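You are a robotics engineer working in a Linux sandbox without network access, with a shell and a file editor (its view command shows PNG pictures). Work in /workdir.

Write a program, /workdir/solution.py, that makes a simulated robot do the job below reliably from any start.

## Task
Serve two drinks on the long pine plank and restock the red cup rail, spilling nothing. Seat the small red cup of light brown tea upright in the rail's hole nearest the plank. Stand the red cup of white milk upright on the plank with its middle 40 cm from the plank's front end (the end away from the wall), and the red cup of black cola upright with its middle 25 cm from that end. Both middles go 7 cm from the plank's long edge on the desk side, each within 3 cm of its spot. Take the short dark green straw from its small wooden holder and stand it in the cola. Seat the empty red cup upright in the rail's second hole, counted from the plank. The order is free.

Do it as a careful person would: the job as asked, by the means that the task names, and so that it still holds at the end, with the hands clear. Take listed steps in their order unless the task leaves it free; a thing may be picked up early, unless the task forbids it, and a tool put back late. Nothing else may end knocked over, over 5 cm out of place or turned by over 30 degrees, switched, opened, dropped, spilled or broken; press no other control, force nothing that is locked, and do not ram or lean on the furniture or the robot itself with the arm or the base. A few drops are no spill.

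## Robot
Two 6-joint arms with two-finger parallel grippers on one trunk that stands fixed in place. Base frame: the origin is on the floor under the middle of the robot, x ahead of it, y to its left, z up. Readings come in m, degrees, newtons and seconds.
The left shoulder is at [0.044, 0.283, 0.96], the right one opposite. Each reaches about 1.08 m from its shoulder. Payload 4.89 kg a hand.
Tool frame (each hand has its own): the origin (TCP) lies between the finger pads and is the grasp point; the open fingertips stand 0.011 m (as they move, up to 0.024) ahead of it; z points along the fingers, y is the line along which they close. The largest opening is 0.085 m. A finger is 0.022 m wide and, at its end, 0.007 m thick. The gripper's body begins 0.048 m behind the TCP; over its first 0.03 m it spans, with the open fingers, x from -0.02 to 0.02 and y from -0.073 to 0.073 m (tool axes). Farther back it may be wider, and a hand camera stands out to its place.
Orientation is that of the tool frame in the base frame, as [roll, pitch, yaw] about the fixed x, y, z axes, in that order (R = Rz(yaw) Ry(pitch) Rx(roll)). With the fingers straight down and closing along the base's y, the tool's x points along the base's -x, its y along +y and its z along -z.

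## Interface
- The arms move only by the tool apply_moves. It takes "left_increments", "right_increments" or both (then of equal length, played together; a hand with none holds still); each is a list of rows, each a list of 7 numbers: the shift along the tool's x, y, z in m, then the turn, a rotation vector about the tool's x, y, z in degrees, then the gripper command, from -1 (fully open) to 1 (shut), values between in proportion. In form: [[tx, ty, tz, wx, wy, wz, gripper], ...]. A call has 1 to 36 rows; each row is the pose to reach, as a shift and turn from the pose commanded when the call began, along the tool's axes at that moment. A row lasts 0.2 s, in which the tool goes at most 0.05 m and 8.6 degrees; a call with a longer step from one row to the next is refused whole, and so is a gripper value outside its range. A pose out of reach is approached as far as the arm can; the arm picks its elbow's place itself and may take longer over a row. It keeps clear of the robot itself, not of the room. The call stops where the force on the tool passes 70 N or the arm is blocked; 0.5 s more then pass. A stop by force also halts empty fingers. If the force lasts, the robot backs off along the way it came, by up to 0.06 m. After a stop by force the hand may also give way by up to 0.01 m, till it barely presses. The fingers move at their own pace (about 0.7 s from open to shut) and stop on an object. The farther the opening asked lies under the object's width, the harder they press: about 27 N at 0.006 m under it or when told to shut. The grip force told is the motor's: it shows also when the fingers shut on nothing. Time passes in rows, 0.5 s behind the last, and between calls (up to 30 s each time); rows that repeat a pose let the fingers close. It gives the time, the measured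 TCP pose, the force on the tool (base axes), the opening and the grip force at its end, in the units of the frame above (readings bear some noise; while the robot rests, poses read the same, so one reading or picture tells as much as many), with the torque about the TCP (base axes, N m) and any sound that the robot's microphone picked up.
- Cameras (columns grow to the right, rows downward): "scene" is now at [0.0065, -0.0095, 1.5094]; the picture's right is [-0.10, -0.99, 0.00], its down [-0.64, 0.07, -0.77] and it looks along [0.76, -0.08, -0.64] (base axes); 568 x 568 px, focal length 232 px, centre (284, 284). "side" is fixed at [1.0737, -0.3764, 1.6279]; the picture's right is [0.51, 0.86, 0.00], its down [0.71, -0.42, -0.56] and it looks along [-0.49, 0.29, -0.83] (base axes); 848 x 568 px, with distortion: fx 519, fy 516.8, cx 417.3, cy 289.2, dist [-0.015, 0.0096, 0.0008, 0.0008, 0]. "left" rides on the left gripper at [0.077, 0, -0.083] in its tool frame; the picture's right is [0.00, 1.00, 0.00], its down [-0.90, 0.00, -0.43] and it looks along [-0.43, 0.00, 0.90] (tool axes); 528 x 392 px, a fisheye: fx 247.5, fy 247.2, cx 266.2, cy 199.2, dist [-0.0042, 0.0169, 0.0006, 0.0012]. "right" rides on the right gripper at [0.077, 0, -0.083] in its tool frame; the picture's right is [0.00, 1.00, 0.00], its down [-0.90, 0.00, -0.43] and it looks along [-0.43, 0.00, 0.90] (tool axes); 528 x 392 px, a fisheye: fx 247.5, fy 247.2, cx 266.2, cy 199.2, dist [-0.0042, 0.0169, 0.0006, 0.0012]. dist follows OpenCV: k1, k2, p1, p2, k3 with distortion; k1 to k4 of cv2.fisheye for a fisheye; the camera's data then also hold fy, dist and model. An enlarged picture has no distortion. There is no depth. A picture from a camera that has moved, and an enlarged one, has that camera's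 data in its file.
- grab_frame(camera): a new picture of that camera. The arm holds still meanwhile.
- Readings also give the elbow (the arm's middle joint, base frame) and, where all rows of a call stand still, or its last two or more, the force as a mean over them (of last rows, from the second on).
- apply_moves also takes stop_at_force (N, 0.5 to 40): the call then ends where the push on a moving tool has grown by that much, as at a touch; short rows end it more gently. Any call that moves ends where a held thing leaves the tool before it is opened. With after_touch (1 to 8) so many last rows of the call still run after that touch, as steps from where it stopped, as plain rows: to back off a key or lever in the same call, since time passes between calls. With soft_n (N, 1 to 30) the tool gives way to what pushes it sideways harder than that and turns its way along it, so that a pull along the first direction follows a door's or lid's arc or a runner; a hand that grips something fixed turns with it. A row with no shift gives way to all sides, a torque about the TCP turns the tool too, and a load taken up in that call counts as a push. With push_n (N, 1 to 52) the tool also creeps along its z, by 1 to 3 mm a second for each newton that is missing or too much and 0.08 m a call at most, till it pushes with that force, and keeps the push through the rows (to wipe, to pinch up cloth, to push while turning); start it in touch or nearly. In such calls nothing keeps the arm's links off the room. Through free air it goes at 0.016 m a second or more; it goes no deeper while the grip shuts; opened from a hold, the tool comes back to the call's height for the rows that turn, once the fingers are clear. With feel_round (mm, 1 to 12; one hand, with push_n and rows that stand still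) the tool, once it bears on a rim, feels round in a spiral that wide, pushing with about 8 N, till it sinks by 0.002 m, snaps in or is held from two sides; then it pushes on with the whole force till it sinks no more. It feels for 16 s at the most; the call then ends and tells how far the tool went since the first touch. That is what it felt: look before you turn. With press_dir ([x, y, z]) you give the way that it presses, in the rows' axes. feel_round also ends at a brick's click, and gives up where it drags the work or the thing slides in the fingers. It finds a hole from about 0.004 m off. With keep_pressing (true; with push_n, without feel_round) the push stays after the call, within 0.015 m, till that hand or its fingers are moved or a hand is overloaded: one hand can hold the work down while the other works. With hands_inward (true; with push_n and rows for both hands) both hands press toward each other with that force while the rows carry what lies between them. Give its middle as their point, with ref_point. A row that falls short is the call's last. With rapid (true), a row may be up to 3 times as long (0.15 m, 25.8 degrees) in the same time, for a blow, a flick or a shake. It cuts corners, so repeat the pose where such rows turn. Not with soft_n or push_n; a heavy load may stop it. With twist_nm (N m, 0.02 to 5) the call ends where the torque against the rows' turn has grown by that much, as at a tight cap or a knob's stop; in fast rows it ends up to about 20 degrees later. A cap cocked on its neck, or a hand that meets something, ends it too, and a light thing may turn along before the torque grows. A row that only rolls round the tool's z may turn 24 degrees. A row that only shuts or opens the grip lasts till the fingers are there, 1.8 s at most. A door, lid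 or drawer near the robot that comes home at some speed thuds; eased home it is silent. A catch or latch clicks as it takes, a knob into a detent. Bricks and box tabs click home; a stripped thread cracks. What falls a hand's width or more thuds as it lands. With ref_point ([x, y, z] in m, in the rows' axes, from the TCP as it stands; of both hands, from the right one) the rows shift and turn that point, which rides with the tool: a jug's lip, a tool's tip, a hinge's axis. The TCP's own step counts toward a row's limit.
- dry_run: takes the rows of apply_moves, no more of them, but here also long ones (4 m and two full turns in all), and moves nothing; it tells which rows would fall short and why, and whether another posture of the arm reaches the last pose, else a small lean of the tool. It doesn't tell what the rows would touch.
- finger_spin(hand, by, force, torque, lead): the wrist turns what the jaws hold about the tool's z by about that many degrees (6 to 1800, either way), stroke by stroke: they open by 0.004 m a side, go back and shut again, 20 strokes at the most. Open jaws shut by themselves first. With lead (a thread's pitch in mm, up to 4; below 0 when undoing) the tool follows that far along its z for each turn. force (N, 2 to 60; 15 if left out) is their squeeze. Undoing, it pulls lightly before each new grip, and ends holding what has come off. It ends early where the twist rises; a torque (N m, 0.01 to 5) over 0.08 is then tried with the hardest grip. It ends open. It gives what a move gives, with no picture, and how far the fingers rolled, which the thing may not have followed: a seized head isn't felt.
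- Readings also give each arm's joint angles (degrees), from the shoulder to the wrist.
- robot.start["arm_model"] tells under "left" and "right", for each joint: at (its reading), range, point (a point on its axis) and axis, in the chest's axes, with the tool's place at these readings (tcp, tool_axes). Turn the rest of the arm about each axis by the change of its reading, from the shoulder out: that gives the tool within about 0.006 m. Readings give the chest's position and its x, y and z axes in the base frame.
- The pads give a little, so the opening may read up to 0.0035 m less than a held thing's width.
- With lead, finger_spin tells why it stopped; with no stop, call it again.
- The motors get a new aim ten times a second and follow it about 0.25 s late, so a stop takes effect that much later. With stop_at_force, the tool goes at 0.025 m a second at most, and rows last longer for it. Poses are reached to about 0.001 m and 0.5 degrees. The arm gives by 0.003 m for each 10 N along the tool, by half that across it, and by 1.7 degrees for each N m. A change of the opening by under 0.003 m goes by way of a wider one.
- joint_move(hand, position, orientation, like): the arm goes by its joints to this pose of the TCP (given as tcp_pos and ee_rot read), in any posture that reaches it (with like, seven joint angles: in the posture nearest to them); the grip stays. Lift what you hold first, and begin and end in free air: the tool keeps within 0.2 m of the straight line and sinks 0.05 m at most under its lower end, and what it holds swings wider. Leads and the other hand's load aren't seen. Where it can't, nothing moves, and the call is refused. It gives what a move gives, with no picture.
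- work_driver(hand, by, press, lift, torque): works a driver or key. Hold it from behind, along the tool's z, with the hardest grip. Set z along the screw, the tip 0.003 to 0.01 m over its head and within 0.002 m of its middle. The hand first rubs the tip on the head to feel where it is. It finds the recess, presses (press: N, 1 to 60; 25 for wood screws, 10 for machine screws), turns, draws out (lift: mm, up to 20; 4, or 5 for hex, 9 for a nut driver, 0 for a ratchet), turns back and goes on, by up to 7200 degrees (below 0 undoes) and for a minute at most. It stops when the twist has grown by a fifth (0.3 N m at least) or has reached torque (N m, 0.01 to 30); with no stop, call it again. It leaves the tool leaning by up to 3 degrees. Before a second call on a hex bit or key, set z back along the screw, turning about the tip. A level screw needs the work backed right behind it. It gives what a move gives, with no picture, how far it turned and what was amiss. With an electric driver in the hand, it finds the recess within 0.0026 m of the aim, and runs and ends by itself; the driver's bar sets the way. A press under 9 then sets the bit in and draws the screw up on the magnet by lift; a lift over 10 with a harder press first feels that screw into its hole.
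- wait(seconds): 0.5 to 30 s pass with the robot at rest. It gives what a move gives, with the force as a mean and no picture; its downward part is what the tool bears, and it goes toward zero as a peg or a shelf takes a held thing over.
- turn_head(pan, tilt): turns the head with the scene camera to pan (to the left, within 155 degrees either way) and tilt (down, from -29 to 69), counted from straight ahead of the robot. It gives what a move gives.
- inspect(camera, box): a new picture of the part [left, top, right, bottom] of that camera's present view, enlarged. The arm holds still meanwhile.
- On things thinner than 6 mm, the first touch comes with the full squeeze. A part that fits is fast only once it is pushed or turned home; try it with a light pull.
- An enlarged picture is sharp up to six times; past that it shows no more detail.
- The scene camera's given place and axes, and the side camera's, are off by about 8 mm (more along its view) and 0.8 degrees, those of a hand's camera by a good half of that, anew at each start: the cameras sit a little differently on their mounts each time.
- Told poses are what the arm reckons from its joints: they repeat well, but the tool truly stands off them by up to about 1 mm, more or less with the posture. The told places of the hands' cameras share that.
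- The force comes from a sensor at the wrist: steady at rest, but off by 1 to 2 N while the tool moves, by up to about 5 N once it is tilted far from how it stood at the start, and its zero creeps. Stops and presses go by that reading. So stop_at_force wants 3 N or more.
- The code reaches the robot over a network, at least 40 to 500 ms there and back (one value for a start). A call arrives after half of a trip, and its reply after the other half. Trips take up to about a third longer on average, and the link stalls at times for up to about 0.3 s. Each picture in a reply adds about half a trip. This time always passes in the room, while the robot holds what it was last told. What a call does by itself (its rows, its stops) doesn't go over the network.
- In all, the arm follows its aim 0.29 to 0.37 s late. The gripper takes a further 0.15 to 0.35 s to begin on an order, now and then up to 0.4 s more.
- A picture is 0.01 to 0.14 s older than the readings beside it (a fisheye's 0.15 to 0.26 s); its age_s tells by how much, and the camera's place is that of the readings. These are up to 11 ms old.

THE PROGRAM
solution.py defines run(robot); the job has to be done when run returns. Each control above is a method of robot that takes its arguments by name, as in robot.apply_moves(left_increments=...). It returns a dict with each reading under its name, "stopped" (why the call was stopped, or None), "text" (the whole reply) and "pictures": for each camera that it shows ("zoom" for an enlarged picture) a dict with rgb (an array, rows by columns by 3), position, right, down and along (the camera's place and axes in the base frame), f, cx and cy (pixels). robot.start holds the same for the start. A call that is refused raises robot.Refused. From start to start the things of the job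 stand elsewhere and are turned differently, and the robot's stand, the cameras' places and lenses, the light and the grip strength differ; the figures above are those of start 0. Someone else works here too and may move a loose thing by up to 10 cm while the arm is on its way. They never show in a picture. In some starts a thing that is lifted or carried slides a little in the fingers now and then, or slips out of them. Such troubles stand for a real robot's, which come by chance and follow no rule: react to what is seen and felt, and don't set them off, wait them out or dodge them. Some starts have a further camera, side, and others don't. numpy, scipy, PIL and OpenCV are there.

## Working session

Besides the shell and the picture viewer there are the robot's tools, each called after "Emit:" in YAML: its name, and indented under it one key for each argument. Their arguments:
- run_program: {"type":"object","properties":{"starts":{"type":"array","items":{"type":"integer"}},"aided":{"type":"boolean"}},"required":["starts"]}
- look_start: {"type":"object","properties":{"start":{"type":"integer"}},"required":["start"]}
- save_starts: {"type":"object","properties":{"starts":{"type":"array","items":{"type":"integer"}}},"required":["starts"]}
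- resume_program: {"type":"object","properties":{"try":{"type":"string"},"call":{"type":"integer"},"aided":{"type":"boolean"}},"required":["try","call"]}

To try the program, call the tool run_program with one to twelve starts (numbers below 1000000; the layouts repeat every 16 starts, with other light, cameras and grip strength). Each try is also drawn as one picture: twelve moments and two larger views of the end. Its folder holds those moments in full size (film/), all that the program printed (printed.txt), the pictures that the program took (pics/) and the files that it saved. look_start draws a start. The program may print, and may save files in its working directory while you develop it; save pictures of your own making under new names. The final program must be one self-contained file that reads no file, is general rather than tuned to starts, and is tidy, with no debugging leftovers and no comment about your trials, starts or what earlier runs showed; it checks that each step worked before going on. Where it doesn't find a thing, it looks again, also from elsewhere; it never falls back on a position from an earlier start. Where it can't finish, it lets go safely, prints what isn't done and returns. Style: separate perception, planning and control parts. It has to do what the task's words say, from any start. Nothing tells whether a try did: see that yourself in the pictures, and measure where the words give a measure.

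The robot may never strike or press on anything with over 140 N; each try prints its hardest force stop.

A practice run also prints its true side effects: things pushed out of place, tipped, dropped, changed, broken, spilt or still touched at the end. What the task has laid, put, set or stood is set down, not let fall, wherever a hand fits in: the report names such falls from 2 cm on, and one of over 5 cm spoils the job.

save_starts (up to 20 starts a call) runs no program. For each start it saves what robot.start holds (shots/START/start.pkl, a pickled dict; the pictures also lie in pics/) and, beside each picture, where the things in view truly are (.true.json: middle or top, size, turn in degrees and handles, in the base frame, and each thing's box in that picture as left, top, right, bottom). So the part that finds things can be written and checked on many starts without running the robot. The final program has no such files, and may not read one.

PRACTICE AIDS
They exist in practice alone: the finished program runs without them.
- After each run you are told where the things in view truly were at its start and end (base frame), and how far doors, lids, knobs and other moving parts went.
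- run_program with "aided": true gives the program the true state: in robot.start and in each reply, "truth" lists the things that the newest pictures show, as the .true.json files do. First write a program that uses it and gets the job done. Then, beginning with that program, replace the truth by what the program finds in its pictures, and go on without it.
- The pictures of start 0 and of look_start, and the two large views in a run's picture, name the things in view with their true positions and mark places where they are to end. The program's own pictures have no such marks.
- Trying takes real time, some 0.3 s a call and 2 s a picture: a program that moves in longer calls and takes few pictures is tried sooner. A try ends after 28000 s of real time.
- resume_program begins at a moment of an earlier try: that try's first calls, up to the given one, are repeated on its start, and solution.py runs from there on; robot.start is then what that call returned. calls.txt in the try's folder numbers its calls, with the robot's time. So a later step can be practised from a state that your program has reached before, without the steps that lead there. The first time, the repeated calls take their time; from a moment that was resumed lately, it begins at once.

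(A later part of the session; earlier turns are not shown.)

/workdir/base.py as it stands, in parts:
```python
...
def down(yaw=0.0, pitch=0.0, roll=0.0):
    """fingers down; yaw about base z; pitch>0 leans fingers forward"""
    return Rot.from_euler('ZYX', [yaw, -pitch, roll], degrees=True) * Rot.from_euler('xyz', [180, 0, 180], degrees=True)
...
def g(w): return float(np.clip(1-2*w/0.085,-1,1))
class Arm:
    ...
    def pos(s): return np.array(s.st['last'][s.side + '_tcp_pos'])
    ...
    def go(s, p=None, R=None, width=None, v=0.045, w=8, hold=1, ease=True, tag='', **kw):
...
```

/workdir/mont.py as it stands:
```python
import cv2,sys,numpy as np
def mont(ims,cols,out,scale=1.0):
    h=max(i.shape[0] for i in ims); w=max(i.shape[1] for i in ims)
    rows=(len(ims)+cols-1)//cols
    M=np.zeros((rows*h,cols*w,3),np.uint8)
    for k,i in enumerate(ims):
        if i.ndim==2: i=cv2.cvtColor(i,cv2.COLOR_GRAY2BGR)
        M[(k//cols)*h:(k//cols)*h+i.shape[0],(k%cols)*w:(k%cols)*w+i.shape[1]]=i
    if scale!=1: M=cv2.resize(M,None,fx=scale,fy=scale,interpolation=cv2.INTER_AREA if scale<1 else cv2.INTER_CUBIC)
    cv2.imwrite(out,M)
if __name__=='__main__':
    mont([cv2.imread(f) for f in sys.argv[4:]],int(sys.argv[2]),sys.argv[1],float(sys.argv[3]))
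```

View /workdir/v/a.png

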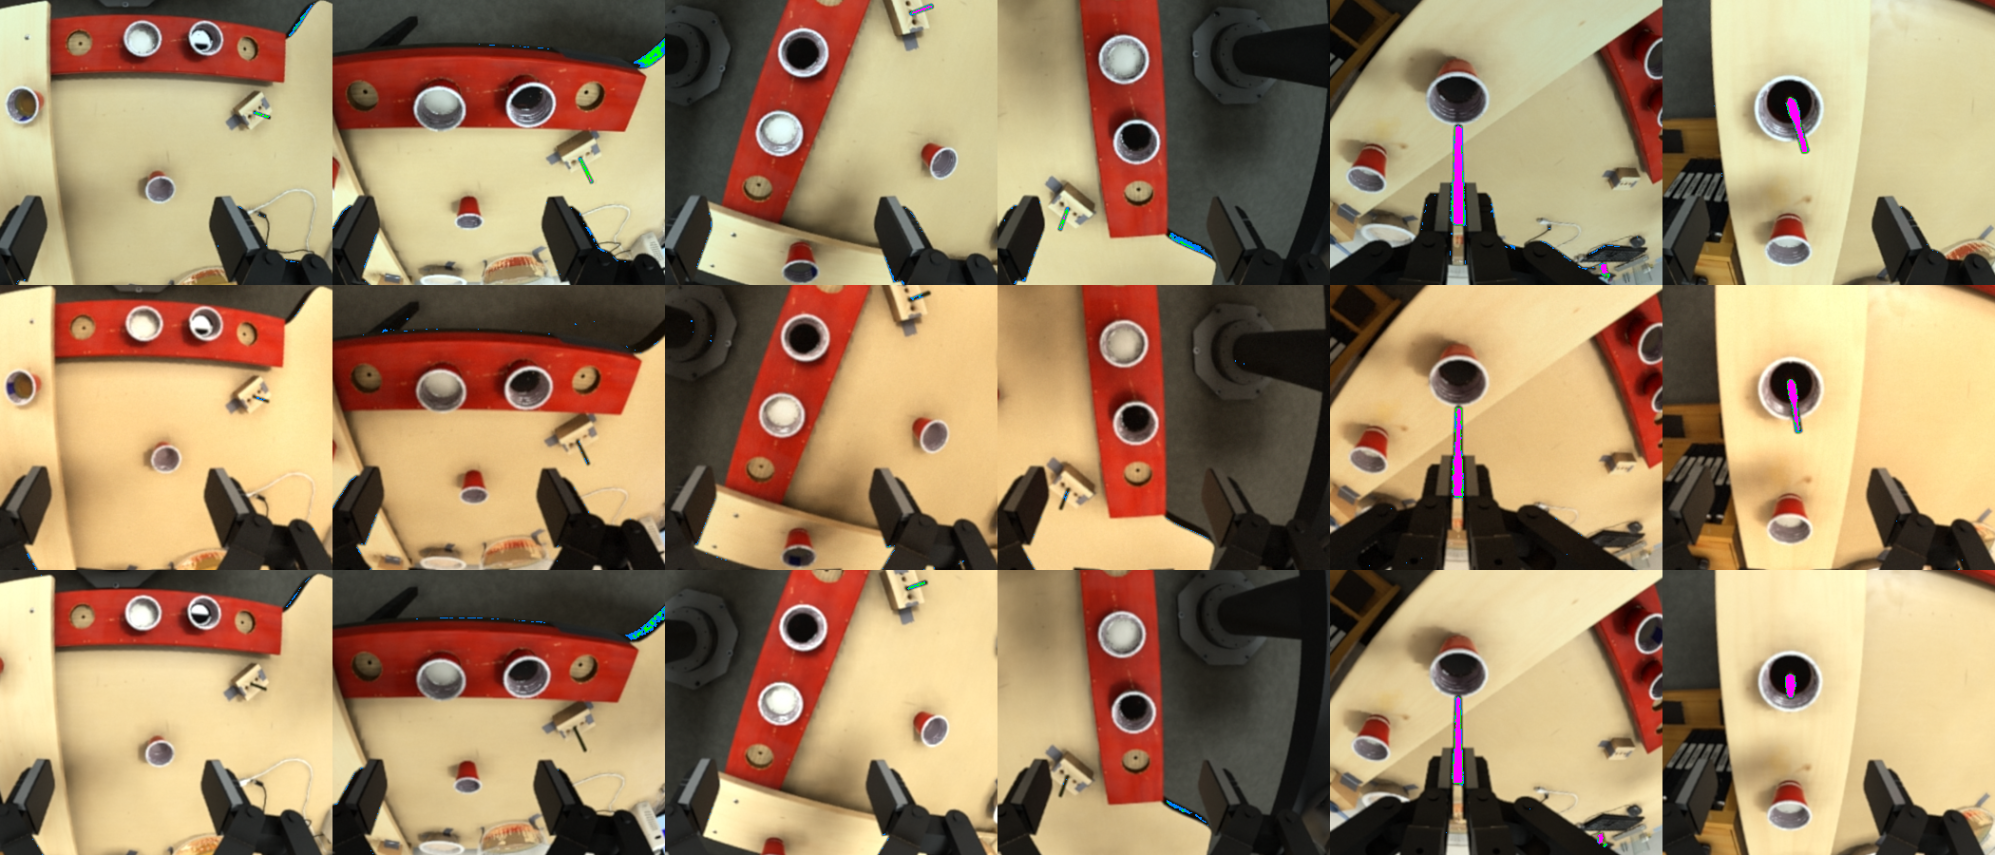

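```bash
cd /workdir; cat base.py > solution.py; cat >> solution.py <<'E'
def run(robot):
    st={'last':robot.start}
    L,R=Arm(robot,'left',st),Arm(robot,'right',st)
    def dry(*poses):
        rows=[[*map(float,R.R.inv().apply(np.array(p)-R.p)),*map(float,(R.R.inv()*Q).as_rotvec(degrees=True)),-1.0] for p,Q in poses]
        try:
            o=robot.dry_run(right_increments=rows); print([p for p,_ in poses],{k:v for k,v in o.items() if k not in('truth',)})
        except robot.Refused as e: print('refused',e)
    dry(([0.56,0.2,1.1],down()))
    L.go([0.42,0.52,1.15],down())
    dry(([0.75,0.1,0.8],down(90)))
    dry(([0.85,0.17,0.9],down(90)),([0.85,0.17,0.8],down(90)))
    dry(([0.85,0.17,0.9],down(37,25)),([0.85,0.17,0.8],down(37,25)))
    dry(([0.7,0.0,0.9],down(100)),([0.7,0.0,0.9],down(170)))
    dry(([0.7,0.0,0.9],down(-100)),([0.7,0.0,0.9],down(-170)))
    o=robot.turn_head(pan=0,tilt=50); print(list(o))
    R.go([0.726,0.007,0.9],down(90),width=0.07)
    R.go([0.726,0.007,0.79])
    for w in (0.044,0.041):
        R.go(width=w,hold=2,tag=f'close {w}')
    R.go([0.726,0.007,0.83],tag='lift')
    R.go([0.726,0.007,0.785],v=0.004,ease=False,stop_at_force=3,tag='touch',hold=0)
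    print(R.st['last']['text'].split('\n')[0:2])
    o=robot.apply_moves(right_increments=[[0,0,0,0,0,0,g(0.07)]]); print(o['t'],o['right_gripper_width'],o['right_tcp_pos']); R.grip=g(0.07)
    R.go([0.726,0.007,0.86]); R.go([0.80,-0.05,0.86])
    for w in (0.085,0.07,0.046,0.02,0.006):
        R.go([0.80,-0.05,0.785],width=w)
        R.go([0.80,-0.05,0.755],v=0.002,ease=False,stop_at_force=3,tag='tip',hold=0)
    R.go([0.80,-0.05,0.9])
E
```

```text
(no output)
```

Emit:
run_program:
  starts: [0]
  aided: true

```text
start 0: the program ran to its end; ended at 54 s after 28 calls; force stops 0; side effects: cup broken; picture: runs/005_start0/film.png
truly, at the start (base frame, m): blue-marked cup middle [0.601, -0.274, 0.832], turned -116.0 degrees; fourth cup rail hole top [0.567, -0.115, 0.775], turned -90.0 degrees; cup middle [0.569, -0.022, 0.799], turned 10.0 degrees; serving plank top [0.8, -0.23, 0.808], turned -90.0 degrees; cup middle [0.563, 0.066, 0.799], turned -40.0 degrees; short stirring straw middle [0.671, 0.175, 0.791], turned -50.0 degrees; cup middle [0.726, 0.007, 0.774], turned 129.0 degrees; third cup rail hole top [0.569, -0.022, 0.775], turned -90.0 degrees; straw holder middle [0.668, 0.179, 0.764], turned -50.0 degrees
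truly, at the end (base frame, m): blue-marked cup middle [0.601, -0.274, 0.832], turned -116.0 degrees; fourth cup rail hole top [0.567, -0.115, 0.775], turned -90.0 degrees; cup middle [0.569, -0.022, 0.799], turned 10.0 degrees; serving plank top [0.8, -0.23, 0.808], turned -90.0 degrees; cup middle [0.563, 0.066, 0.799], turned -40.0 degrees; short stirring straw middle [0.671, 0.175, 0.791], turned -50.0 degrees; cup middle [0.725, 0.007, 0.774], turned 129.0 degrees; third cup rail hole top [0.569, -0.022, 0.775], turned -90.0 degrees; straw holder middle [0.668, 0.179, 0.764], turned -50.0 degrees; usb connector middle [0.888, 0.203, 0.755], turned -74.0 degrees; barrel connector middle [0.892, 0.248, 0.755], turned -115.0 degrees; measuring spoon middle [1.144, -0.168, 0.859], turned 86.0 degrees; foam bowl middle [1.16, -0.055, 0.773], turned -90.0 degrees; spoon rest middle [1.142, -0.221, 0.834], turned -106.0 degrees; glass bowl middle [1.115, 0.153, 0.793], turned -90.0 degrees
e tool got")]
  36.6            pos [ 0.7998 -0.0501  0.7851] err [-0.2 -0.1  0.1] rot [0. 0. 0.] w 0.0701 ff 0.1 F [0.6, -0.5, -0.6] stop None 
  39.8 tip        pos [ 0.8    -0.0499  0.7664] err [ 0.   0.1 11.4] rot [-0.1 -0.  -0. ] w 0.0704 ff 0.1 F [0.3, 0.1, 0.8] stop stopped in row 13 (right hand): the force on the tool changed by as much as was asked; the commanded pose now lies on the row's line, as far along as the tool got [('stopped in row 13 (right hand)', "the force on the tool changed by as much as was asked; the commanded pose now lies on the row's line, as far along as the tool got")]
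  41.5            pos [ 0.7999 -0.0502  0.7848] err [-0.1 -0.2 -0.2] rot [0.1 0.  0. ] w 0.0465 ff 0.1 F [0.5, 0.0, -0.8] stop None 
  44.1 tip        pos [ 0.7998 -0.0502  0.7718] err [-0.2 -0.2 16.8] rot [0. 0. 0.] w 0.0465 ff 0.0 F [0.0, -0.8, 0.7] stop stopped in row 10 (right hand): the force on the tool changed by as much as was asked; the commanded pose now lies on the row's line, as far along as the tool got [('stopped in row 10 (right hand)', "the force on the tool changed by as much as was asked; the commanded pose now lies on the row's line, as far along as the tool got")]
  45.6            pos [ 0.8007 -0.05    0.785 ] err [0.7 0.  0. ] rot [0.1 0.  0. ] w 0.0205 ff 0.1 F [0.7, -0.4, -0.9] stop None 
  47.8 tip        pos [ 0.8003 -0.0504  0.7745] err [ 0.3 -0.4 19.5] rot [0. 0. 0.] w 0.0205 ff 0.1 F [0.0, -0.6, 0.2] stop stopped in row 8 (right hand): the force on the tool changed by as much as was asked; the commanded pose now lies on the row's line, as far along as the tool got [('stopped in row 8 (right hand)', "the force on the tool changed by as much as was asked; the commanded pose now lies on the row's line, as far along as the tool got")]
  49.4            pos [ 0.8004 -0.0502  0.7843] err [ 0.4 -0.2 -0.7] rot [0. 0. 0.] w 0.0065 ff 0.1 F [0.5, -0.4, -0.2] stop None 
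  51.5 tip        pos [ 0.8    -0.0497  0.7744] err [ 0.   0.3 19.4] rot [0. 0. 0.] w 0.0065 ff 0.1 F [0.4, -0.1, 0.4] stop stopped in row 8 (right hand): the force on the tool changed by as much as was asked; the commanded pose now lies on the row's line, as far along as the tool got [('stopped in row 8 (right hand)', "the force on the tool changed by as much as was asked; the commanded pose now lies on the row's line, as far along as the tool got")]
  54.1            pos [ 0.8001 -0.0497  0.9003] err [0.1 0.3 0.3] rot [0. 0. 0.] w 0.0065 ff 0.0 F [0.0, 0.2, -0.9] stop None
```

```bash
cd /workdir; head -15 $(ls -d runs/* | tail -1)/printed.txt | cut -c1-900
```

```text
[[0.56, 0.2, 1.1]] {'stopped': None, 'text': 'right hand would fall short: row 1 (row 1: the arm would meet the other arm; short by 0.055 m and 0.0 degrees; no clear posture reaches the last pose from here; it does with the tool turned by [30.0, 0.0, 0.0] degrees about the base axes)', 'right hand would fall short': 'row 1 (row 1: the arm would meet the other arm; short by 0.055 m and 0.0 degrees; no clear posture reaches the last pose from here; it does with the tool turned by [30.0, 0.0, 0.0] degrees about the base axes)', 'pictures': {}}
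   3.6            pos [0.4204 0.5198 1.1499] err [ 0.4 -0.2 -0.1] rot [-0.  0. -0.] w 0.0853 ff 0.0 F [-0.4, -0.8, -1.0] stop None 
[[0.75, 0.1, 0.8]] {'stopped': None, 'text': 'every row is in reach', 'every row is in reach': '', 'pictures': {}}
[[0.85, 0.17, 0.9], [0.85, 0.17, 0.8]] {'stopped': None, 'text': 'right hand would fall short: row 1, 2 (row 1: joint 3 at its end (1 is at the shoulder); short by 0.09 m and 13.0 degrees; no clear posture reaches the last pose from here)', 'right hand would fall short': 'row 1, 2 (row 1: joint 3 at its end (1 is at the shoulder); short by 0.09 m and 13.0 degrees; no clear posture reaches the last pose from here)', 'pictures': {}}
[[0.85, 0.17, 0.9], [0.85, 0.17, 0.8]] {'stopped': None, 'text': 'every row is in reach', 'every row is in reach': '', 'pictures': {}}
[[0.7, 0.0, 0.9], [0.7, 0.0, 0.9]] {'stopped': None, 'text': 'every row is in reach', 'every row is in reach': '', 'pictures': {}}
[[0.7, 0.0, 0.9], [0.7, 0.0, 0.9]] {'stopped': None, 'text': 'right hand would fall short: row 2 (row 2: joint 6 at its end (1 is at the shoulder); short by 0.001 m and 18.0 degrees; another posture of the arm reaches the last pose)', 'right hand would fall short': 'row 2 (row 2: joint 6 at its end (1 is at the shoulder); short by 0.001 m and 18.0 degrees; another posture of the arm reaches the last pose)', 'pictures': {}}
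['stopped', 'text', 't', 'left_tcp_pos', 'left_ee_rot', 'left_contact_force', 'left_ft_torque', 'left_gripper_width', 'left_finger_force', 'left_joint angles', 'left_elbow', 'right_tcp_pos', 'right_ee_rot', 'right_contact_force', 'right_ft_torque', 'right_gripper_width', 'right_finger_force', 'right_joint angles', 'right_elbow', 'chest position', 'chest axes', 'head pan, tilt', 'truth', 'pictures']
   9.9            pos [0.7259 0.0073 0.9   ] err [-0.1  0.3  0. ] rot [ 0.2  0.1 -0.3] w 0.0704 ff 0.0 F [0.4, -0.6, 0.3] stop None 
  12.5            pos [0.726 0.007 0.79 ] err [0. 0. 0.] rot [ 0.2  0.1 -0.3] w 0.0701 ff 0.1 F [0.1, 0.1, 0.1] stop None 
  15.0 close 0.044 pos [0.7259 0.0072 0.7907] err [-0.1  0.2  0.7] rot [0.2 0.  0.2] w 0.0465 ff 6.6 F [-0.3, -0.3, 2.4] stop None 
  17.2 close 0.041 pos [0.7259 0.0072 0.7911] err [-0.1  0.2  1.1] rot [ 0.2 -0.1  0.2] w 0.0431 ff 7.6 F [0.1, -0.7, 2.8] stop None [('heard', 'crack')]
  19.1 lift       pos [0.7257 0.0071 0.8306] err [-0.3  0.1  0.6] rot [ 0.2 -0.1  0.2] w 0.0431 ff 7.9 F [0.1, -0.5, -0.5] stop None 
  22.2 touch      pos [0.7256 0.0067 0.7906] err [-0.4 -0.3  5.6] rot [0.2 0.  0.2] w 0.0431 ff 8.1 F [0.8, -0.1, 0.0] stop stopped in row 12 (right hand): the force on the tool changed by as much as was asked; the commanded pose now lies on the row's line, as far along as the tool got [('stopped in row 12 (right hand)', "the force on the tool changed by as much as was asked; the commanded pose now lies on the row's line, as far along as the tool got")]
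['t: 22.2', 'left_tcp_pos: [0.4205, 0.5198, 1.1499]']
```

```bash
cd /workdir; sed 's/^        print(f"{o\[.t.\].*$//' base.py > solution.py; cat >> solution.py <<'E'
def run(robot):
    st={'last':robot.start}
    L,R=Arm(robot,'left',st),Arm(robot,'right',st)
    T=robot.start['truth']; T=T['things'] if isinstance(T,dict) else T
    L.go([0.42,0.52,1.15],down())
    for t,depth in zip([t for t in T if t['name'].endswith('cup')],(0.007,0.007,0.001,0.007)):
        c=np.array(t['centre'])+[0,0,0.0235]
        R.go([*c[:2],0.93],down(90),width=0.07); R.go(c-[0,0,depth])
        s=f"{t['name']} {depth}:"
        for w in np.arange(0.047,0.0394,-0.00075):
            R.go(width=0.056,hold=1)
            o=R.go(width=w,hold=2); s+=f" {w*1000:.1f}>{R.width*1000:.1f}/{o['right_finger_force']}"
            if 'heard' in o: s+=' '+o['heard']; break
        print(s)
        R.go(width=0.07); R.go([*c[:2],0.93])
E
```

```text
(no output)
```

Emit:
run_program:
  starts: [3,12]
  aided: true

```text
start 3: the program ran to its end; ended at 146 s after 73 calls; force stops 0; side effects: cup broken; cup broken; picture: runs/006_start3/film.png
truly, at the start (base frame, m): blue-marked cup middle [0.543, -0.176, 0.832], turned 10.0 degrees; fourth cup rail hole top [0.467, -0.065, 0.775], turned -90.0 degrees; cup middle [0.469, 0.028, 0.799], turned 10.0 degrees; serving plank top [0.7, -0.18, 0.808], turned -90.0 degrees; cup middle [0.463, 0.116, 0.799], turned -40.0 degrees; short stirring straw middle [0.571, 0.225, 0.791], turned -50.0 degrees; cup middle [0.643, 0.068, 0.774], turned -80.0 degrees; third cup rail hole top [0.469, 0.028, 0.775], turned -90.0 degrees; straw holder middle [0.568, 0.229, 0.764], turned -50.0 degrees; tripod head knob middle [0.973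, -0.332, 0.803], turned to 0.0 degrees (shut 0.0, open 270.0); tripod head plate middle [0.996, -0.395, 0.833], turned to 0.0 degrees (shut 0.0, open 180.0); usb connector middle [0.788, 0.253, 0.755], turned -74.0 degrees; tripod head middle [0.985, -0.374, 0.815], turned -94.0 degrees; barrel connector middle [0.792, 0.298, 0.755], turned -115.0 degrees
truly, at the end (base frame, m): blue-marked cup middle [0.543, -0.176, 0.832], turned 13.0 degrees; fourth cup rail hole top [0.467, -0.065, 0.775], turned -90.0 degrees; cup middle [0.469, 0.028, 0.799], turned 12.0 degrees; serving plank top [0.7, -0.18, 0.808], turned -90.0 degrees; cup middle [0.463, 0.116, 0.799], turned -39.0 degrees; short stirring straw middle [0.571, 0.225, 0.791], turned -50.0 degrees; cup middle [0.643, 0.068, 0.774], turned -80.0 degrees; third cup rail hole top [0.469, 0.028, 0.775], turned -90.0 degrees; straw holder middle [0.568, 0.229, 0.764], turned -50.0 degrees; usb connector middle [0.788, 0.253, 0.755], turned -74.0 degrees; barrel connector middle [0.792, 0.298, 0.755], turned -115.0 degrees; glass bowl middle [1.015, 0.203, 0.793], turned -90.0 degrees
truly, parts that move: tripod head knob turns from 0 (shut) to 270 (open) degrees: 0 at the start, 0 to 0 on the way, 0 at the end; tripod head plate turns from 0 (shut) to 180 (open) degrees: 0 at the start, 0 to 0 on the way, 0 at the end
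blue-marked cup 0.007: 47.0>47.6/1.1 46.2>47.6/2.0 45.5>46.7/4.4 44.8>46.4/7.4 44.0>46.0/7.4 43.2>46.0/7.9 42.5>45.2/12.2 41.7>44.8/15.4 41.0>44.8/16.4 40.2>44.4/20.2 39.5>43.6/21.5
cup 0.007: 47.0>47.2/0.9 46.2>46.7/2.5 45.5>46.7/3.1 44.8>46.0/4.8 44.0>45.6/7.0 43.2>45.2/7.1 42.5>45.2/7.9 41.7>44.4/9.3 41.0>43.6/9.9 40.2>42.8/10.1 39.5>42.3/10.8
cup 0.001: 47.0>47.2/1.6 46.2>46.7/1.3 45.5>46.4/2.9 44.8>45.2/0.1 crack
cup 0.007: 47.0>47.6/1.7 46.2>46.4/0.1 crack

start 12: the program ran to its end; ended at 179 s after 89 calls; force stops 0; side effects: cup broken; cup broken; picture: runs/006_start12/film.png
truly, at the start (base frame, m): blue-marked cup middle [0.587, -0.209, 0.832], turned -142.0 degrees; fourth cup rail hole top [0.517, -0.065, 0.775], turned -90.0 degrees; cup middle [0.519, 0.028, 0.799], turned 10.0 degrees; serving plank top [0.75, -0.18, 0.808], turned -90.0 degrees; cup middle [0.513, 0.116, 0.799], turned -40.0 degrees; short stirring straw middle [0.621, 0.225, 0.791], turned -50.0 degrees; cup middle [0.68, 0.082, 0.774], turned 46.0 degrees; third cup rail hole top [0.519, 0.028, 0.775], turned -90.0 degrees; straw holder middle [0.618, 0.229, 0.764], turned -50.0 degrees; usb connector middle [0.838, 0.253, 0.755], turned -74.0 degrees; barrel connector middle [0.842, 0.298, 0.755], turned -115.0 degrees
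truly, at the end (base frame, m): blue-marked cup middle [0.587, -0.209, 0.832], turned -142.0 degrees; fourth cup rail hole top [0.517, -0.065, 0.775], turned -90.0 degrees; cup middle [0.52, 0.028, 0.799], turned 11.0 degrees; serving plank top [0.75, -0.18, 0.808], turned -90.0 degrees; cup middle [0.514, 0.116, 0.799], turned -39.0 degrees; short stirring straw middle [0.621, 0.225, 0.791], turned -50.0 degrees; cup middle [0.681, 0.082, 0.774], turned 45.0 degrees; third cup rail hole top [0.519, 0.028, 0.775], turned -90.0 degrees; straw holder middle [0.618, 0.229, 0.764], turned -50.0 degrees; usb connector middle [0.838, 0.253, 0.755], turned -74.0 degrees; barrel connector middle [0.842, 0.298, 0.755], turned -115.0 degrees; glass bowl middle [1.065, 0.203, 0.793], turned -90.0 degrees
blue-marked cup 0.007: 47.0>47.5/0.8 46.2>46.4/0.0 45.5>46.0/1.4 44.8>45.1/0.3 44.0>44.9/0.1 43.2>44.4/3.6 42.5>44.0/4.6 41.7>43.6/6.2 41.0>43.1/8.8 40.2>43.1/9.0 39.5>42.9/12.6
cup 0.007: 47.0>47.5/0.7 46.2>46.0/0.2 45.5>45.1/0.0 44.8>45.1/0.0 44.0>44.9/1.4 43.2>43.6/0.1 crack
cup 0.001: 47.0>47.3/0.8 46.2>46.9/1.6 45.5>46.0/0.0 44.8>45.1/0.0 44.0>44.4/1.0 43.2>44.0/1.6 42.5>43.1/3.6 41.7>47.5/1.7 crack
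cup 0.007: 47.0>47.5/1.5 46.2>46.9/3.5 45.5>47.3/3.0 44.8>46.4/5.8 44.0>46.4/6.3 43.2>46.0/6.6 42.5>45.5/8.9 41.7>44.9/10.3 41.0>44.0/8.9 40.2>43.6/10.2 39.5>42.9/10.6
```

```bash
cd /workdir; sed 's/^        print(f"{o\[.t.\].*$//' base.py > quiet.py; cp quiet.py solution.py; cat >> solution.py <<'E'
def run(robot):
    st={'last':robot.start}
    L,R=Arm(robot,'left',st),Arm(robot,'right',st)
    T=robot.start['truth']; T=T['things'] if isinstance(T,dict) else T
    k0=int(R.pos[0]*1e4)
    L.go([0.42,0.52,1.15],down())
    def grip(ws):
        o=robot.apply_moves(right_increments=[[0,0,0,0,0,0,g(w/1000)] for w in ws]); st['last']=o; R.grip=g(ws[-1]/1000); return o
    S={'direct56':[44.5]*3,'twostep':[48.7]*3+[44.5]*3,'ramp':[50,50,*np.arange(49.5,44.4,-0.5),44.5,44.5]}
    for k,t in enumerate([t for t in T if t['name'].endswith('cup')]):
        name=list(S)[(k+k0)%3]
        c=np.array(t['centre'])+[0,0,0.0235]
        R.go([*c[:2],0.93],down(90),width=0.07); R.go(c-[0,0,0.007])
        s=f"{k} {name}:"
        for n in range(20):
            t0=grip([56,56])['t']
            o=grip(S[name]); s+=f" {R.width*1000:.1f}/{o['right_finger_force']:.0f}"
            if 'heard' in o: s+=' '+o['heard']; break
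        print(s,f"dt {o['t']-t0:.1f}")
        R.go(width=0.07); R.go([*c[:2],0.93])
    print(' '*3000)
E
```

```text
(no output)
```

Emit:
run_program:
  starts: [3,12,0]
  aided: true

```text
start 3: the program ran to its end; ended at 309 s after 139 calls; force stops 0; side effects: cup broken; cup broken; picture: runs/007_start3/film.png
truly, at the start (base frame, m): blue-marked cup middle [0.543, -0.176, 0.832], turned 10.0 degrees; fourth cup rail hole top [0.467, -0.065, 0.775], turned -90.0 degrees; cup middle [0.469, 0.028, 0.799], turned 10.0 degrees; serving plank top [0.7, -0.18, 0.808], turned -90.0 degrees; cup middle [0.463, 0.116, 0.799], turned -40.0 degrees; short stirring straw middle [0.571, 0.225, 0.791], turned -50.0 degrees; cup middle [0.643, 0.068, 0.774], turned -80.0 degrees; third cup rail hole top [0.469, 0.028, 0.775], turned -90.0 degrees; straw holder middle [0.568, 0.229, 0.764], turned -50.0 degrees; tripod head knob middle [0.973, -0.332, 0.803], turned to 0.0 degrees (shut 0.0, open 270.0); tripod head plate middle [0.996, -0.395, 0.833], turned to 0.0 degrees (shut 0.0, open 180.0); usb connector middle [0.788, 0.253, 0.755], turned -74.0 degrees; tripod head middle [0.985, -0.374, 0.815], turned -94.0 degrees; barrel connector middle [0.792, 0.298, 0.755], turned -115.0 degrees
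truly, at the end (base frame, m): blue-marked cup middle [0.543, -0.176, 0.832], turned 13.0 degrees; fourth cup rail hole top [0.467, -0.065, 0.775], turned -90.0 degrees; cup middle [0.469, 0.028, 0.799], turned 13.0 degrees; serving plank top [0.7, -0.18, 0.808], turned -90.0 degrees; cup middle [0.463, 0.116, 0.799], turned -38.0 degrees; short stirring straw middle [0.571, 0.225, 0.791], turned -50.0 degrees; cup middle [0.643, 0.068, 0.774], turned -82.0 degrees; third cup rail hole top [0.469, 0.028, 0.775], turned -90.0 degrees; straw holder middle [0.568, 0.229, 0.764], turned -50.0 degrees; usb connector middle [0.788, 0.253, 0.755], turned -74.0 degrees; barrel connector middle [0.792, 0.298, 0.755], turned -115.0 degrees; glass bowl middle [1.015, 0.203, 0.793], turned -90.0 degrees
truly, parts that move: tripod head knob turns from 0 (shut) to 270 (open) degrees: 0 at the start, 0 to 0 on the way, 0 at the end; tripod head plate turns from 0 (shut) to 180 (open) degrees: 0 at the start, 0 to 0 on the way, 0 at the end

start 12: the program ran to its end; ended at 347 s after 149 calls; force stops 0; side effects: cup broken; picture: runs/007_start12/film.png
truly, at the start (base frame, m): blue-marked cup middle [0.587, -0.209, 0.832], turned -142.0 degrees; fourth cup rail hole top [0.517, -0.065, 0.775], turned -90.0 degrees; cup middle [0.519, 0.028, 0.799], turned 10.0 degrees; serving plank top [0.75, -0.18, 0.808], turned -90.0 degrees; cup middle [0.513, 0.116, 0.799], turned -40.0 degrees; short stirring straw middle [0.621, 0.225, 0.791], turned -50.0 degrees; cup middle [0.68, 0.082, 0.774], turned 46.0 degrees; third cup rail hole top [0.519, 0.028, 0.775], turned -90.0 degrees; straw holder middle [0.618, 0.229, 0.764], turned -50.0 degrees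; usb connector middle [0.838, 0.253, 0.755], turned -74.0 degrees; barrel connector middle [0.842, 0.298, 0.755], turned -115.0 degrees
truly, at the end (base frame, m): blue-marked cup middle [0.588, -0.209, 0.832], turned -142.0 degrees; fourth cup rail hole top [0.517, -0.065, 0.775], turned -90.0 degrees; cup middle [0.52, 0.028, 0.799], turned 12.0 degrees; serving plank top [0.75, -0.18, 0.808], turned -90.0 degrees; cup middle [0.514, 0.116, 0.799], turned -39.0 degrees; short stirring straw middle [0.621, 0.225, 0.791], turned -50.0 degrees; cup middle [0.681, 0.082, 0.774], turned 43.0 degrees; third cup rail hole top [0.519, 0.028, 0.775], turned -90.0 degrees; straw holder middle [0.618, 0.229, 0.764], turned -50.0 degrees; usb connector middle [0.838, 0.253, 0.755], turned -74.0 degrees; barrel connector middle [0.842, 0.298, 0.755], turned -115.0 degrees; glass bowl middle [1.065, 0.203, 0.793], turned -90.0 degrees

start 0: the program ran to its end; ended at 366 s after 151 calls; force stops 0; side effects: cup broken; cup broken; cup broken; picture: runs/007_start0/film.png
truly, at the start (base frame, m): blue-marked cup middle [0.601, -0.274, 0.832], turned -116.0 degrees; fourth cup rail hole top [0.567, -0.115, 0.775], turned -90.0 degrees; cup middle [0.569, -0.022, 0.799], turned 10.0 degrees; serving plank top [0.8, -0.23, 0.808], turned -90.0 degrees; cup middle [0.563, 0.066, 0.799], turned -40.0 degrees; short stirring straw middle [0.671, 0.175, 0.791], turned -50.0 degrees; cup middle [0.726, 0.007, 0.774], turned 129.0 degrees; third cup rail hole top [0.569, -0.022, 0.775], turned -90.0 degrees; straw holder middle [0.668, 0.179, 0.764], turned -50.0 degrees
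truly, at the end (base frame, m): blue-marked cup middle [0.6, -0.274, 0.832], turned -115.0 degrees; fourth cup rail hole top [0.567, -0.115, 0.775], turned -90.0 degrees; cup middle [0.569, -0.023, 0.799], turned 13.0 degrees; serving plank top [0.8, -0.23, 0.808], turned -90.0 degrees; cup middle [0.562, 0.066, 0.799], turned -39.0 degrees; short stirring straw middle [0.671, 0.175, 0.791], turned -50.0 degrees; cup middle [0.726, 0.007, 0.774], turned 129.0 degrees; third cup rail hole top [0.569, -0.022, 0.775], turned -90.0 degrees; straw holder middle [0.668, 0.179, 0.764], turned -50.0 degrees; usb connector middle [0.888, 0.203, 0.755], turned -74.0 degrees; barrel connector middle [0.892, 0.248, 0.755], turned -115.0 degrees; glass bowl middle [1.115, 0.153, 0.793], turned -90.0 degrees
```

```bash
cd /workdir; cat runs/007*/printed.txt | sed 's/  */ /g'
```

```text
0 direct56: 46.5/5 45.9/6 46.5/6 45.9/5 46.5/6 46.5/5 45.9/6 45.9/6 45.9/5 45.9/5 45.9/6 46.5/5 46.5/6 45.9/6 45.9/5 46.5/5 45.9/6 45.9/5 45.9/5 45.9/6 dt 2.4
1 twostep: 45.9/5 45.9/4 46.5/4 45.9/5 45.9/5 45.9/4 46.5/4 45.9/4 45.9/3 45.6/4 51.5/0 crack dt 2.9
2 ramp: 45.9/4 45.9/4 45.9/4 45.9/4 45.9/3 45.9/4 45.9/4 45.9/4 45.9/4 45.9/3 44.3/17 45.0/0 45.0/0 45.3/0 44.3/0 44.3/0 45.3/0 45.0/0 45.3/0 45.3/0 dt 5.1
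3 direct56: 46.8/5 46.5/7 46.5/5 46.5/6 46.5/6 46.5/6 46.5/6 46.5/6 46.5/7 46.5/6 46.5/5 46.5/5 46.5/5 46.5/7 44.0/0 44.0/0 crack dt 2.3
 
0 twostep: 46.0/6 46.4/5 46.4/5 46.0/6 46.4/5 46.0/5 46.0/6 46.4/6 46.0/6 46.0/6 46.0/5 46.4/5 46.0/6 46.0/6 46.4/6 46.4/5 46.0/6 46.4/5 46.0/6 46.4/5 dt 3.1
1 ramp: 46.0/5 46.0/4 46.0/5 46.0/4 45.1/3 46.9/1 crack dt 5.9
2 direct56: 46.0/4 47.3/0 44.9/1 45.1/1 45.1/0 44.9/1 45.1/2 45.1/1 44.9/2 45.1/1 45.1/0 44.9/2 45.1/1 45.1/0 44.9/1 45.1/1 45.1/0 44.9/1 45.1/0 45.1/0 dt 2.2
3 twostep: 46.4/6 46.0/6 46.4/6 46.4/6 46.4/5 46.4/6 46.4/5 46.4/6 46.4/5 46.0/6 46.4/5 46.4/5 46.4/5 46.0/6 46.4/5 46.4/5 46.4/4 46.4/4 46.0/5 46.4/4 dt 3.6
 
0 twostep: 46.4/7 46.4/7 46.4/6 46.0/9 46.0/8 46.4/6 46.0/7 46.0/7 46.4/6 46.0/7 46.0/6 46.4/6 46.0/7 46.4/6 46.0/7 46.0/6 45.6/8 46.0/6 46.4/5 46.0/7 dt 2.6
1 ramp: 46.0/5 45.6/2 45.6/4 45.6/3 45.6/3 45.6/0 crack dt 6.0
2 direct56: 46.0/4 46.0/4 46.0/5 45.6/4 45.6/5 45.6/4 45.6/5 45.6/4 45.6/4 45.6/4 45.6/4 45.6/5 45.6/4 45.6/4 45.6/4 45.6/4 45.6/4 45.6/4 45.6/4 45.6/4 dt 2.1
3 twostep: 46.0/8 45.6/4 45.6/5 45.6/4 45.6/4 45.6/4 45.6/4 45.6/4 45.6/5 45.6/5 45.6/4 45.6/4 45.6/4 44.8/2 44.8/0 crack dt 3.2
 
```

```bash
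cd /workdir; cat > exp.py <<'E'
def run(robot):
    st={'last':robot.start}
    L,R=Arm(robot,'left',st),Arm(robot,'right',st)
    T=robot.start['truth']; T=T['things'] if isinstance(T,dict) else T
    cups=[t for t in T if t['name'].endswith('cup')]
    k0=KEYS.index(int(cups[0]['yaw']))
    L.go([0.42,0.52,1.15],down())
    def grip(ws):
        o=robot.apply_moves(right_increments=[[0,0,0,0,0,0,g(w/1000)] for w in ws]); st['last']=o; R.grip=g(ws[-1]/1000); return o
    for k,t in enumerate(cups[1:]):
        pitch,roll,depth,wo,wc=S[(k+k0)%len(S)]
        c=np.array(t['centre'])+[0,0,0.0235]
        R.go([*c[:2],0.93],down(90,pitch,roll),width=0.07); R.go(c-[0,0,depth/1000])
        s=f"{k} {pitch,roll,depth,wo,wc}:"; seen=[]; shot=0
        for n in range(N):
            o1=grip([wo]*2)
            o=grip([wc]*4); w,f=R.width*1000,o['right_finger_force']
            odd=len(seen)>0 and (abs(w-np.median([a for a,b in seen[-3:]]))>0.85 or abs(f-np.median([b for a,b in seen[-3:]]))>3)
            if n==0 or odd: s+=f" #{n} {w:.1f}/{f:.0f}"
            if (n==0 or odd) and shot<2 and PICS: robot.inspect(camera='right',box=[176,170,356,350]); shot+=1
            seen.append((w,f))
            if 'heard' in o or 'heard' in o1: s+=' CRACK'; break
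        print(s,f"| n={n+1} last {w:.1f}/{f:.0f}")
        R.go(width=0.07); R.go([*c[:2],0.93])
    print(' '*3000)
E
(cat quiet.py; echo "KEYS=[10,-142,-116];N=40;PICS=1;S=[(25,0,4,62,44),(0,0,1.5,75,43),(0,0,-8,62,44)]"; cat exp.py) > solution.py
```

```text
(no output)
```

Emit:
run_program:
  starts: [3,12,0]
  aided: true

```text
start 3: the program ran to its end; ended at 284 s after 148 calls; force stops 0; side effects: cup broken; cup broken; picture: runs/008_start3/film.png
truly, at the start (base frame, m): blue-marked cup middle [0.543, -0.176, 0.832], turned 10.0 degrees; fourth cup rail hole top [0.467, -0.065, 0.775], turned -90.0 degrees; cup middle [0.469, 0.028, 0.799], turned 10.0 degrees; serving plank top [0.7, -0.18, 0.808], turned -90.0 degrees; cup middle [0.463, 0.116, 0.799], turned -40.0 degrees; short stirring straw middle [0.571, 0.225, 0.791], turned -50.0 degrees; cup middle [0.643, 0.068, 0.774], turned -80.0 degrees; third cup rail hole top [0.469, 0.028, 0.775], turned -90.0 degrees; straw holder middle [0.568, 0.229, 0.764], turned -50.0 degrees; tripod head knob middle [0.973, -0.332, 0.803], turned to 0.0 degrees (shut 0.0, open 270.0); tripod head plate middle [0.996, -0.395, 0.833], turned to 0.0 degrees (shut 0.0, open 180.0); usb connector middle [0.788, 0.253, 0.755], turned -74.0 degrees; tripod head middle [0.985, -0.374, 0.815], turned -94.0 degrees; barrel connector middle [0.792, 0.298, 0.755], turned -115.0 degrees
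truly, at the end (base frame, m): blue-marked cup middle [0.543, -0.176, 0.832], turned 10.0 degrees; fourth cup rail hole top [0.467, -0.065, 0.775], turned -90.0 degrees; cup middle [0.469, 0.028, 0.799], turned 13.0 degrees; serving plank top [0.7, -0.18, 0.808], turned -90.0 degrees; cup middle [0.463, 0.116, 0.799], turned -39.0 degrees; short stirring straw middle [0.571, 0.225, 0.791], turned -50.0 degrees; cup middle [0.609, -0.008, 0.774], turned -76.0 degrees; third cup rail hole top [0.469, 0.028, 0.775], turned -90.0 degrees; straw holder middle [0.568, 0.229, 0.764], turned -50.0 degrees; usb connector middle [0.788, 0.253, 0.755], turned -74.0 degrees; barrel connector middle [0.792, 0.298, 0.755], turned -115.0 degrees; glass bowl middle [1.015, 0.203, 0.793], turned -90.0 degrees
truly, parts that move: tripod head knob turns from 0 (shut) to 270 (open) degrees: 0 at the start, 0 to 0 on the way, 0 at the end; tripod head plate turns from 0 (shut) to 180 (open) degrees: 0 at the start, 0 to 0 on the way, 0 at the end

start 12: the program ran to its end; ended at 414 s after 212 calls; force stops 0; side effects: cup broken; picture: runs/008_start12/film.png
truly, at the start (base frame, m): blue-marked cup middle [0.587, -0.209, 0.832], turned -142.0 degrees; fourth cup rail hole top [0.517, -0.065, 0.775], turned -90.0 degrees; cup middle [0.519, 0.028, 0.799], turned 10.0 degrees; serving plank top [0.75, -0.18, 0.808], turned -90.0 degrees; cup middle [0.513, 0.116, 0.799], turned -40.0 degrees; short stirring straw middle [0.621, 0.225, 0.791], turned -50.0 degrees; cup middle [0.68, 0.082, 0.774], turned 46.0 degrees; third cup rail hole top [0.519, 0.028, 0.775], turned -90.0 degrees; straw holder middle [0.618, 0.229, 0.764], turned -50.0 degrees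; usb connector middle [0.838, 0.253, 0.755], turned -74.0 degrees; barrel connector middle [0.842, 0.298, 0.755], turned -115.0 degrees
truly, at the end (base frame, m): blue-marked cup middle [0.587, -0.209, 0.832], turned -142.0 degrees; fourth cup rail hole top [0.517, -0.065, 0.775], turned -90.0 degrees; cup middle [0.52, 0.029, 0.799], turned 13.0 degrees; serving plank top [0.75, -0.18, 0.808], turned -90.0 degrees; cup middle [0.514, 0.116, 0.799], turned -39.0 degrees; short stirring straw middle [0.621, 0.225, 0.791], turned -50.0 degrees; cup middle [0.642, -0.009, 0.774], turned 45.0 degrees; third cup rail hole top [0.519, 0.028, 0.775], turned -90.0 degrees; straw holder middle [0.618, 0.229, 0.764], turned -50.0 degrees; usb connector middle [0.838, 0.253, 0.755], turned -74.0 degrees; barrel connector middle [0.842, 0.298, 0.755], turned -115.0 degrees; glass bowl middle [1.065, 0.203, 0.793], turned -90.0 degrees

start 0: the program ran to its end; ended at 355 s after 184 calls; force stops 0; side effects: cup broken; picture: runs/008_start0/film.png
truly, at the start (base frame, m): blue-marked cup middle [0.601, -0.274, 0.832], turned -116.0 degrees; fourth cup rail hole top [0.567, -0.115, 0.775], turned -90.0 degrees; cup middle [0.569, -0.022, 0.799], turned 10.0 degrees; serving plank top [0.8, -0.23, 0.808], turned -90.0 degrees; cup middle [0.563, 0.066, 0.799], turned -40.0 degrees; short stirring straw middle [0.671, 0.175, 0.791], turned -50.0 degrees; cup middle [0.726, 0.007, 0.774], turned 129.0 degrees; third cup rail hole top [0.569, -0.022, 0.775], turned -90.0 degrees; straw holder middle [0.668, 0.179, 0.764], turned -50.0 degrees
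truly, at the end (base frame, m): blue-marked cup middle [0.601, -0.274, 0.832], turned -116.0 degrees; fourth cup rail hole top [0.567, -0.115, 0.775], turned -90.0 degrees; cup middle [0.569, -0.022, 0.799], turned 11.0 degrees; serving plank top [0.8, -0.23, 0.808], turned -90.0 degrees; cup middle [0.562, 0.067, 0.799], turned -38.0 degrees; short stirring straw middle [0.671, 0.175, 0.791], turned -50.0 degrees; cup middle [0.726, 0.007, 0.774], turned 129.0 degrees; third cup rail hole top [0.569, -0.022, 0.775], turned -90.0 degrees; straw holder middle [0.668, 0.179, 0.764], turned -50.0 degrees; usb connector middle [0.888, 0.203, 0.755], turned -74.0 degrees; barrel connector middle [0.892, 0.248, 0.755], turned -115.0 degrees; glass bowl middle [1.115, 0.153, 0.793], turned -90.0 degrees
```

```bash
cd /workdir; cat runs/008*/printed.txt | sed 's/  */ /g'; ls runs/008*/pics/*zoom.png; python3 mont.py v/a.png 5 0.6 runs/008*/pics/*zoom.png
```

```text
0 (0, 0, -8, 62, 44): #0 45.9/6 #2 44.0/1 CRACK | n=3 last 44.0/1
1 (25, 0, 4, 62, 44): #0 45.6/6 #16 44.3/1 #17 45.0/1 | n=40 last 45.0/0
2 (0, 0, 1.5, 75, 43): #0 45.9/10 | n=40 last 45.6/8
 
0 (0, 0, 1.5, 75, 43): #0 45.1/8 | n=40 last 44.9/6
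1 (0, 0, -8, 62, 44): #0 46.0/5 #14 44.9/2 #16 43.6/0 CRACK | n=17 last 43.6/0
2 (25, 0, 4, 62, 44): #0 43.6/0 #26 44.9/0 #27 44.9/0 | n=40 last 44.9/0
 
0 (25, 0, 4, 62, 44): #0 46.0/5 #18 44.8/0 CRACK | n=19 last 44.8/0
1 (0, 0, 1.5, 75, 43): #0 44.8/7 #5 43.6/1 CRACK | n=6 last 43.6/1
2 (0, 0, -8, 62, 44): #0 44.4/0 | n=40 last 44.4/0
 
runs/008_start0/pics/008_zoom.png
runs/008_start0/pics/014_zoom.png
runs/008_start0/pics/023_zoom.png
runs/008_start0/pics/066_zoom.png
runs/008_start0/pics/131_zoom.png
runs/008_start12/pics/008_zoom.png
runs/008_start12/pics/117_zoom.png
runs/008_start12/pics/151_zoom.png
runs/008_start12/pics/164_zoom.png
runs/008_start12/pics/222_zoom.png
runs/008_start3/pics/008_zoom.png
runs/008_start3/pics/057_zoom.png
runs/008_start3/pics/066_zoom.png
runs/008_start3/pics/080_zoom.png
runs/008_start3/pics/089_zoom.png
```

```bash
cd /workdir; python3 mont.py v/a.png 4 0.7 runs/008_start3/pics/{008,057,066,080}_zoom.png runs/008_start0/pics/{008,014,023,066}_zoom.png
```

```text
(no output)
```

View /workdir/v/a.png

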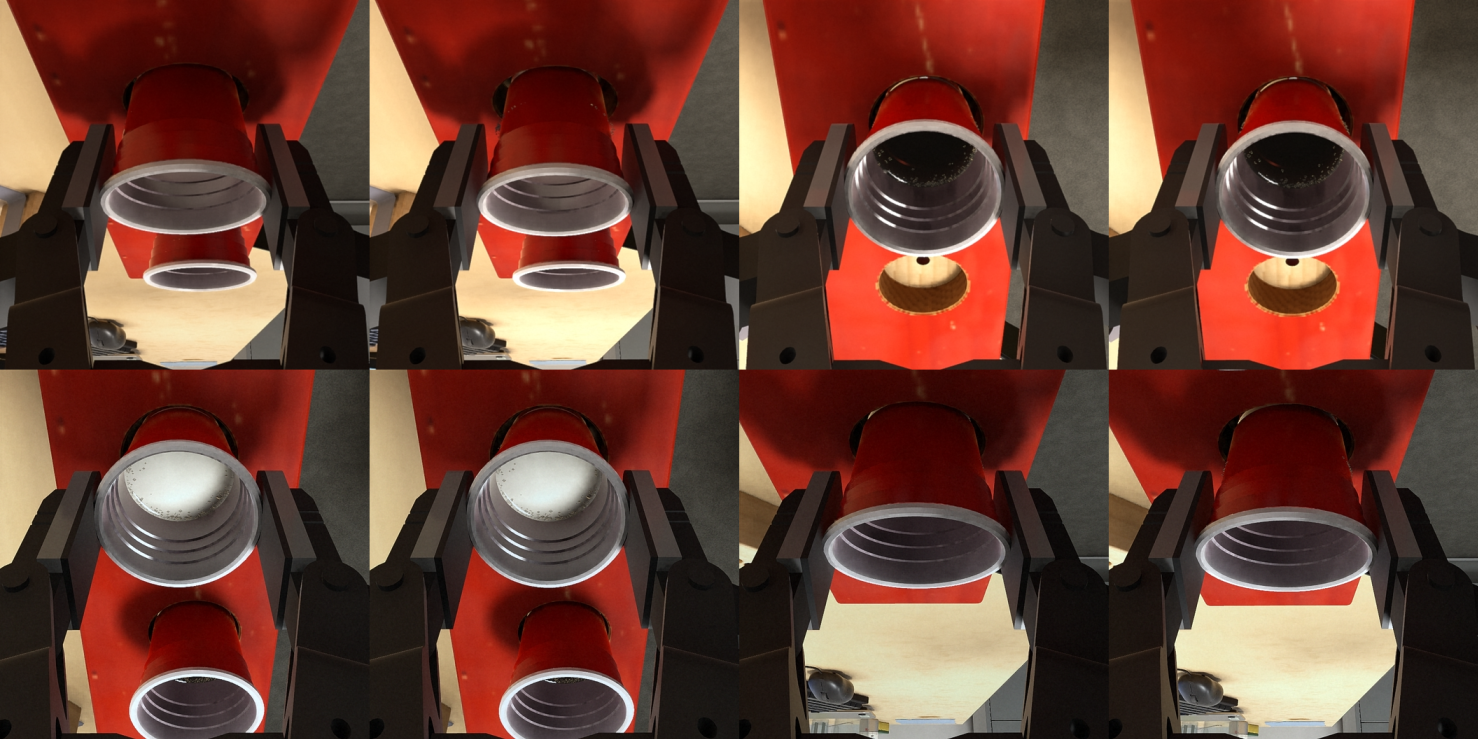

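```bash
cd /workdir; for s in 1 5 10; do grep -E " (close|lift|carry|lower|touch) " runs/004_start$s/printed.txt | sed -E 's/.* (close|lift|carry|lower|touch) .* w 0.0([0-9]*) ff ([0-9.]*).*/\1 \2\/\3/; s/(lift|carry|lower|touch)//' | tr '\n' ' '; echo; done
cp quiet.py solution.py; cat >> solution.py <<'E'
def run(robot):
    st={'last':robot.start}
    L,R=Arm(robot,'left',st),Arm(robot,'right',st)
    T=robot.start['truth']; T=T['things'] if isinstance(T,dict) else T
    cups=[t for t in T if t['name'].endswith('cup')]
    k0=[139,74,-116].index(int(cups[0]['yaw']))
    L.go([0.42,0.52,1.15],down())
    def grip(ws):
        o=robot.apply_moves(right_increments=[[0,0,0,0,0,0,g(w/1000)] for w in ws]); st['last']=o; R.grip=g(ws[-1]/1000); return o
    for k,t in enumerate(cups):
        wc=[46.5,45.5,44.3,42][(k+k0)%4]
        c=np.array(t['centre'])+[0,0,0.0235]
        R.go([*c[:2],0.93],down(90),width=0.075); R.go(c-[0,0,0.004])
        s=f"{k} {wc}:"; seen=[]
        o=grip([wc]); t0=o['t']
        for n in range(60):
            w,f=o['right_gripper_width']*1000,o['right_finger_force']
            odd=len(seen)>0 and (abs(w-np.median([a for a,b in seen[-3:]]))>0.7 or abs(f-np.median([b for a,b in seen[-3:]]))>1)
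            if n==0 or odd: s+=f" t{o['t']-t0:.0f} {w:.1f}/{f:.1f}"
            seen.append((w,f))
            if 'heard' in o: s+=' CRACK'; break
            o=robot.wait(seconds=1.0)
        print(s,f"| t{o['t']-t0:.0f} last {w:.1f}/{f:.1f}")
        R.go(width=0.07); R.go([*c[:2],0.93])
    print(' '*3000)
E
```

```text
close 454/11.4  454/11.7  454/11.6  454/11.5  454/10.9 close 448/8.0  448/7.9  448/6.8  448/6.5  448/7.1 close 451/6.8  448/7.7  448/7.3  448/7.0  451/7.7 close 448/8.5  448/9.1  448/9.1  448/8.5  448/8.5 close 061/32.9  061/32.7  061/33.0  061/33.0 
close 464/11.7  464/11.5  464/11.8  464/11.3  464/11.8 close 456/6.4  456/6.5  456/6.1  456/6.0  456/6.1 close 456/6.6  452/7.1  452/6.7  452/7.1  452/6.6 close 452/6.9  452/7.6  452/7.2  452/6.9  452/7.3 close 06/26.3  06/26.3  06/26.2  06/26.7 
close 462/7.3  459/9.0  459/9.0  459/9.3  459/9.1 close 456/5.9  456/5.9  452/6.2  452/6.3  456/6.0 close 456/5.9  456/5.6  456/5.6  456/5.9  456/5.8 close 456/5.4  456/6.1  456/6.8  456/6.9  456/6.8 close 061/26.1  061/26.0  061/26.2  061/26.2 
```

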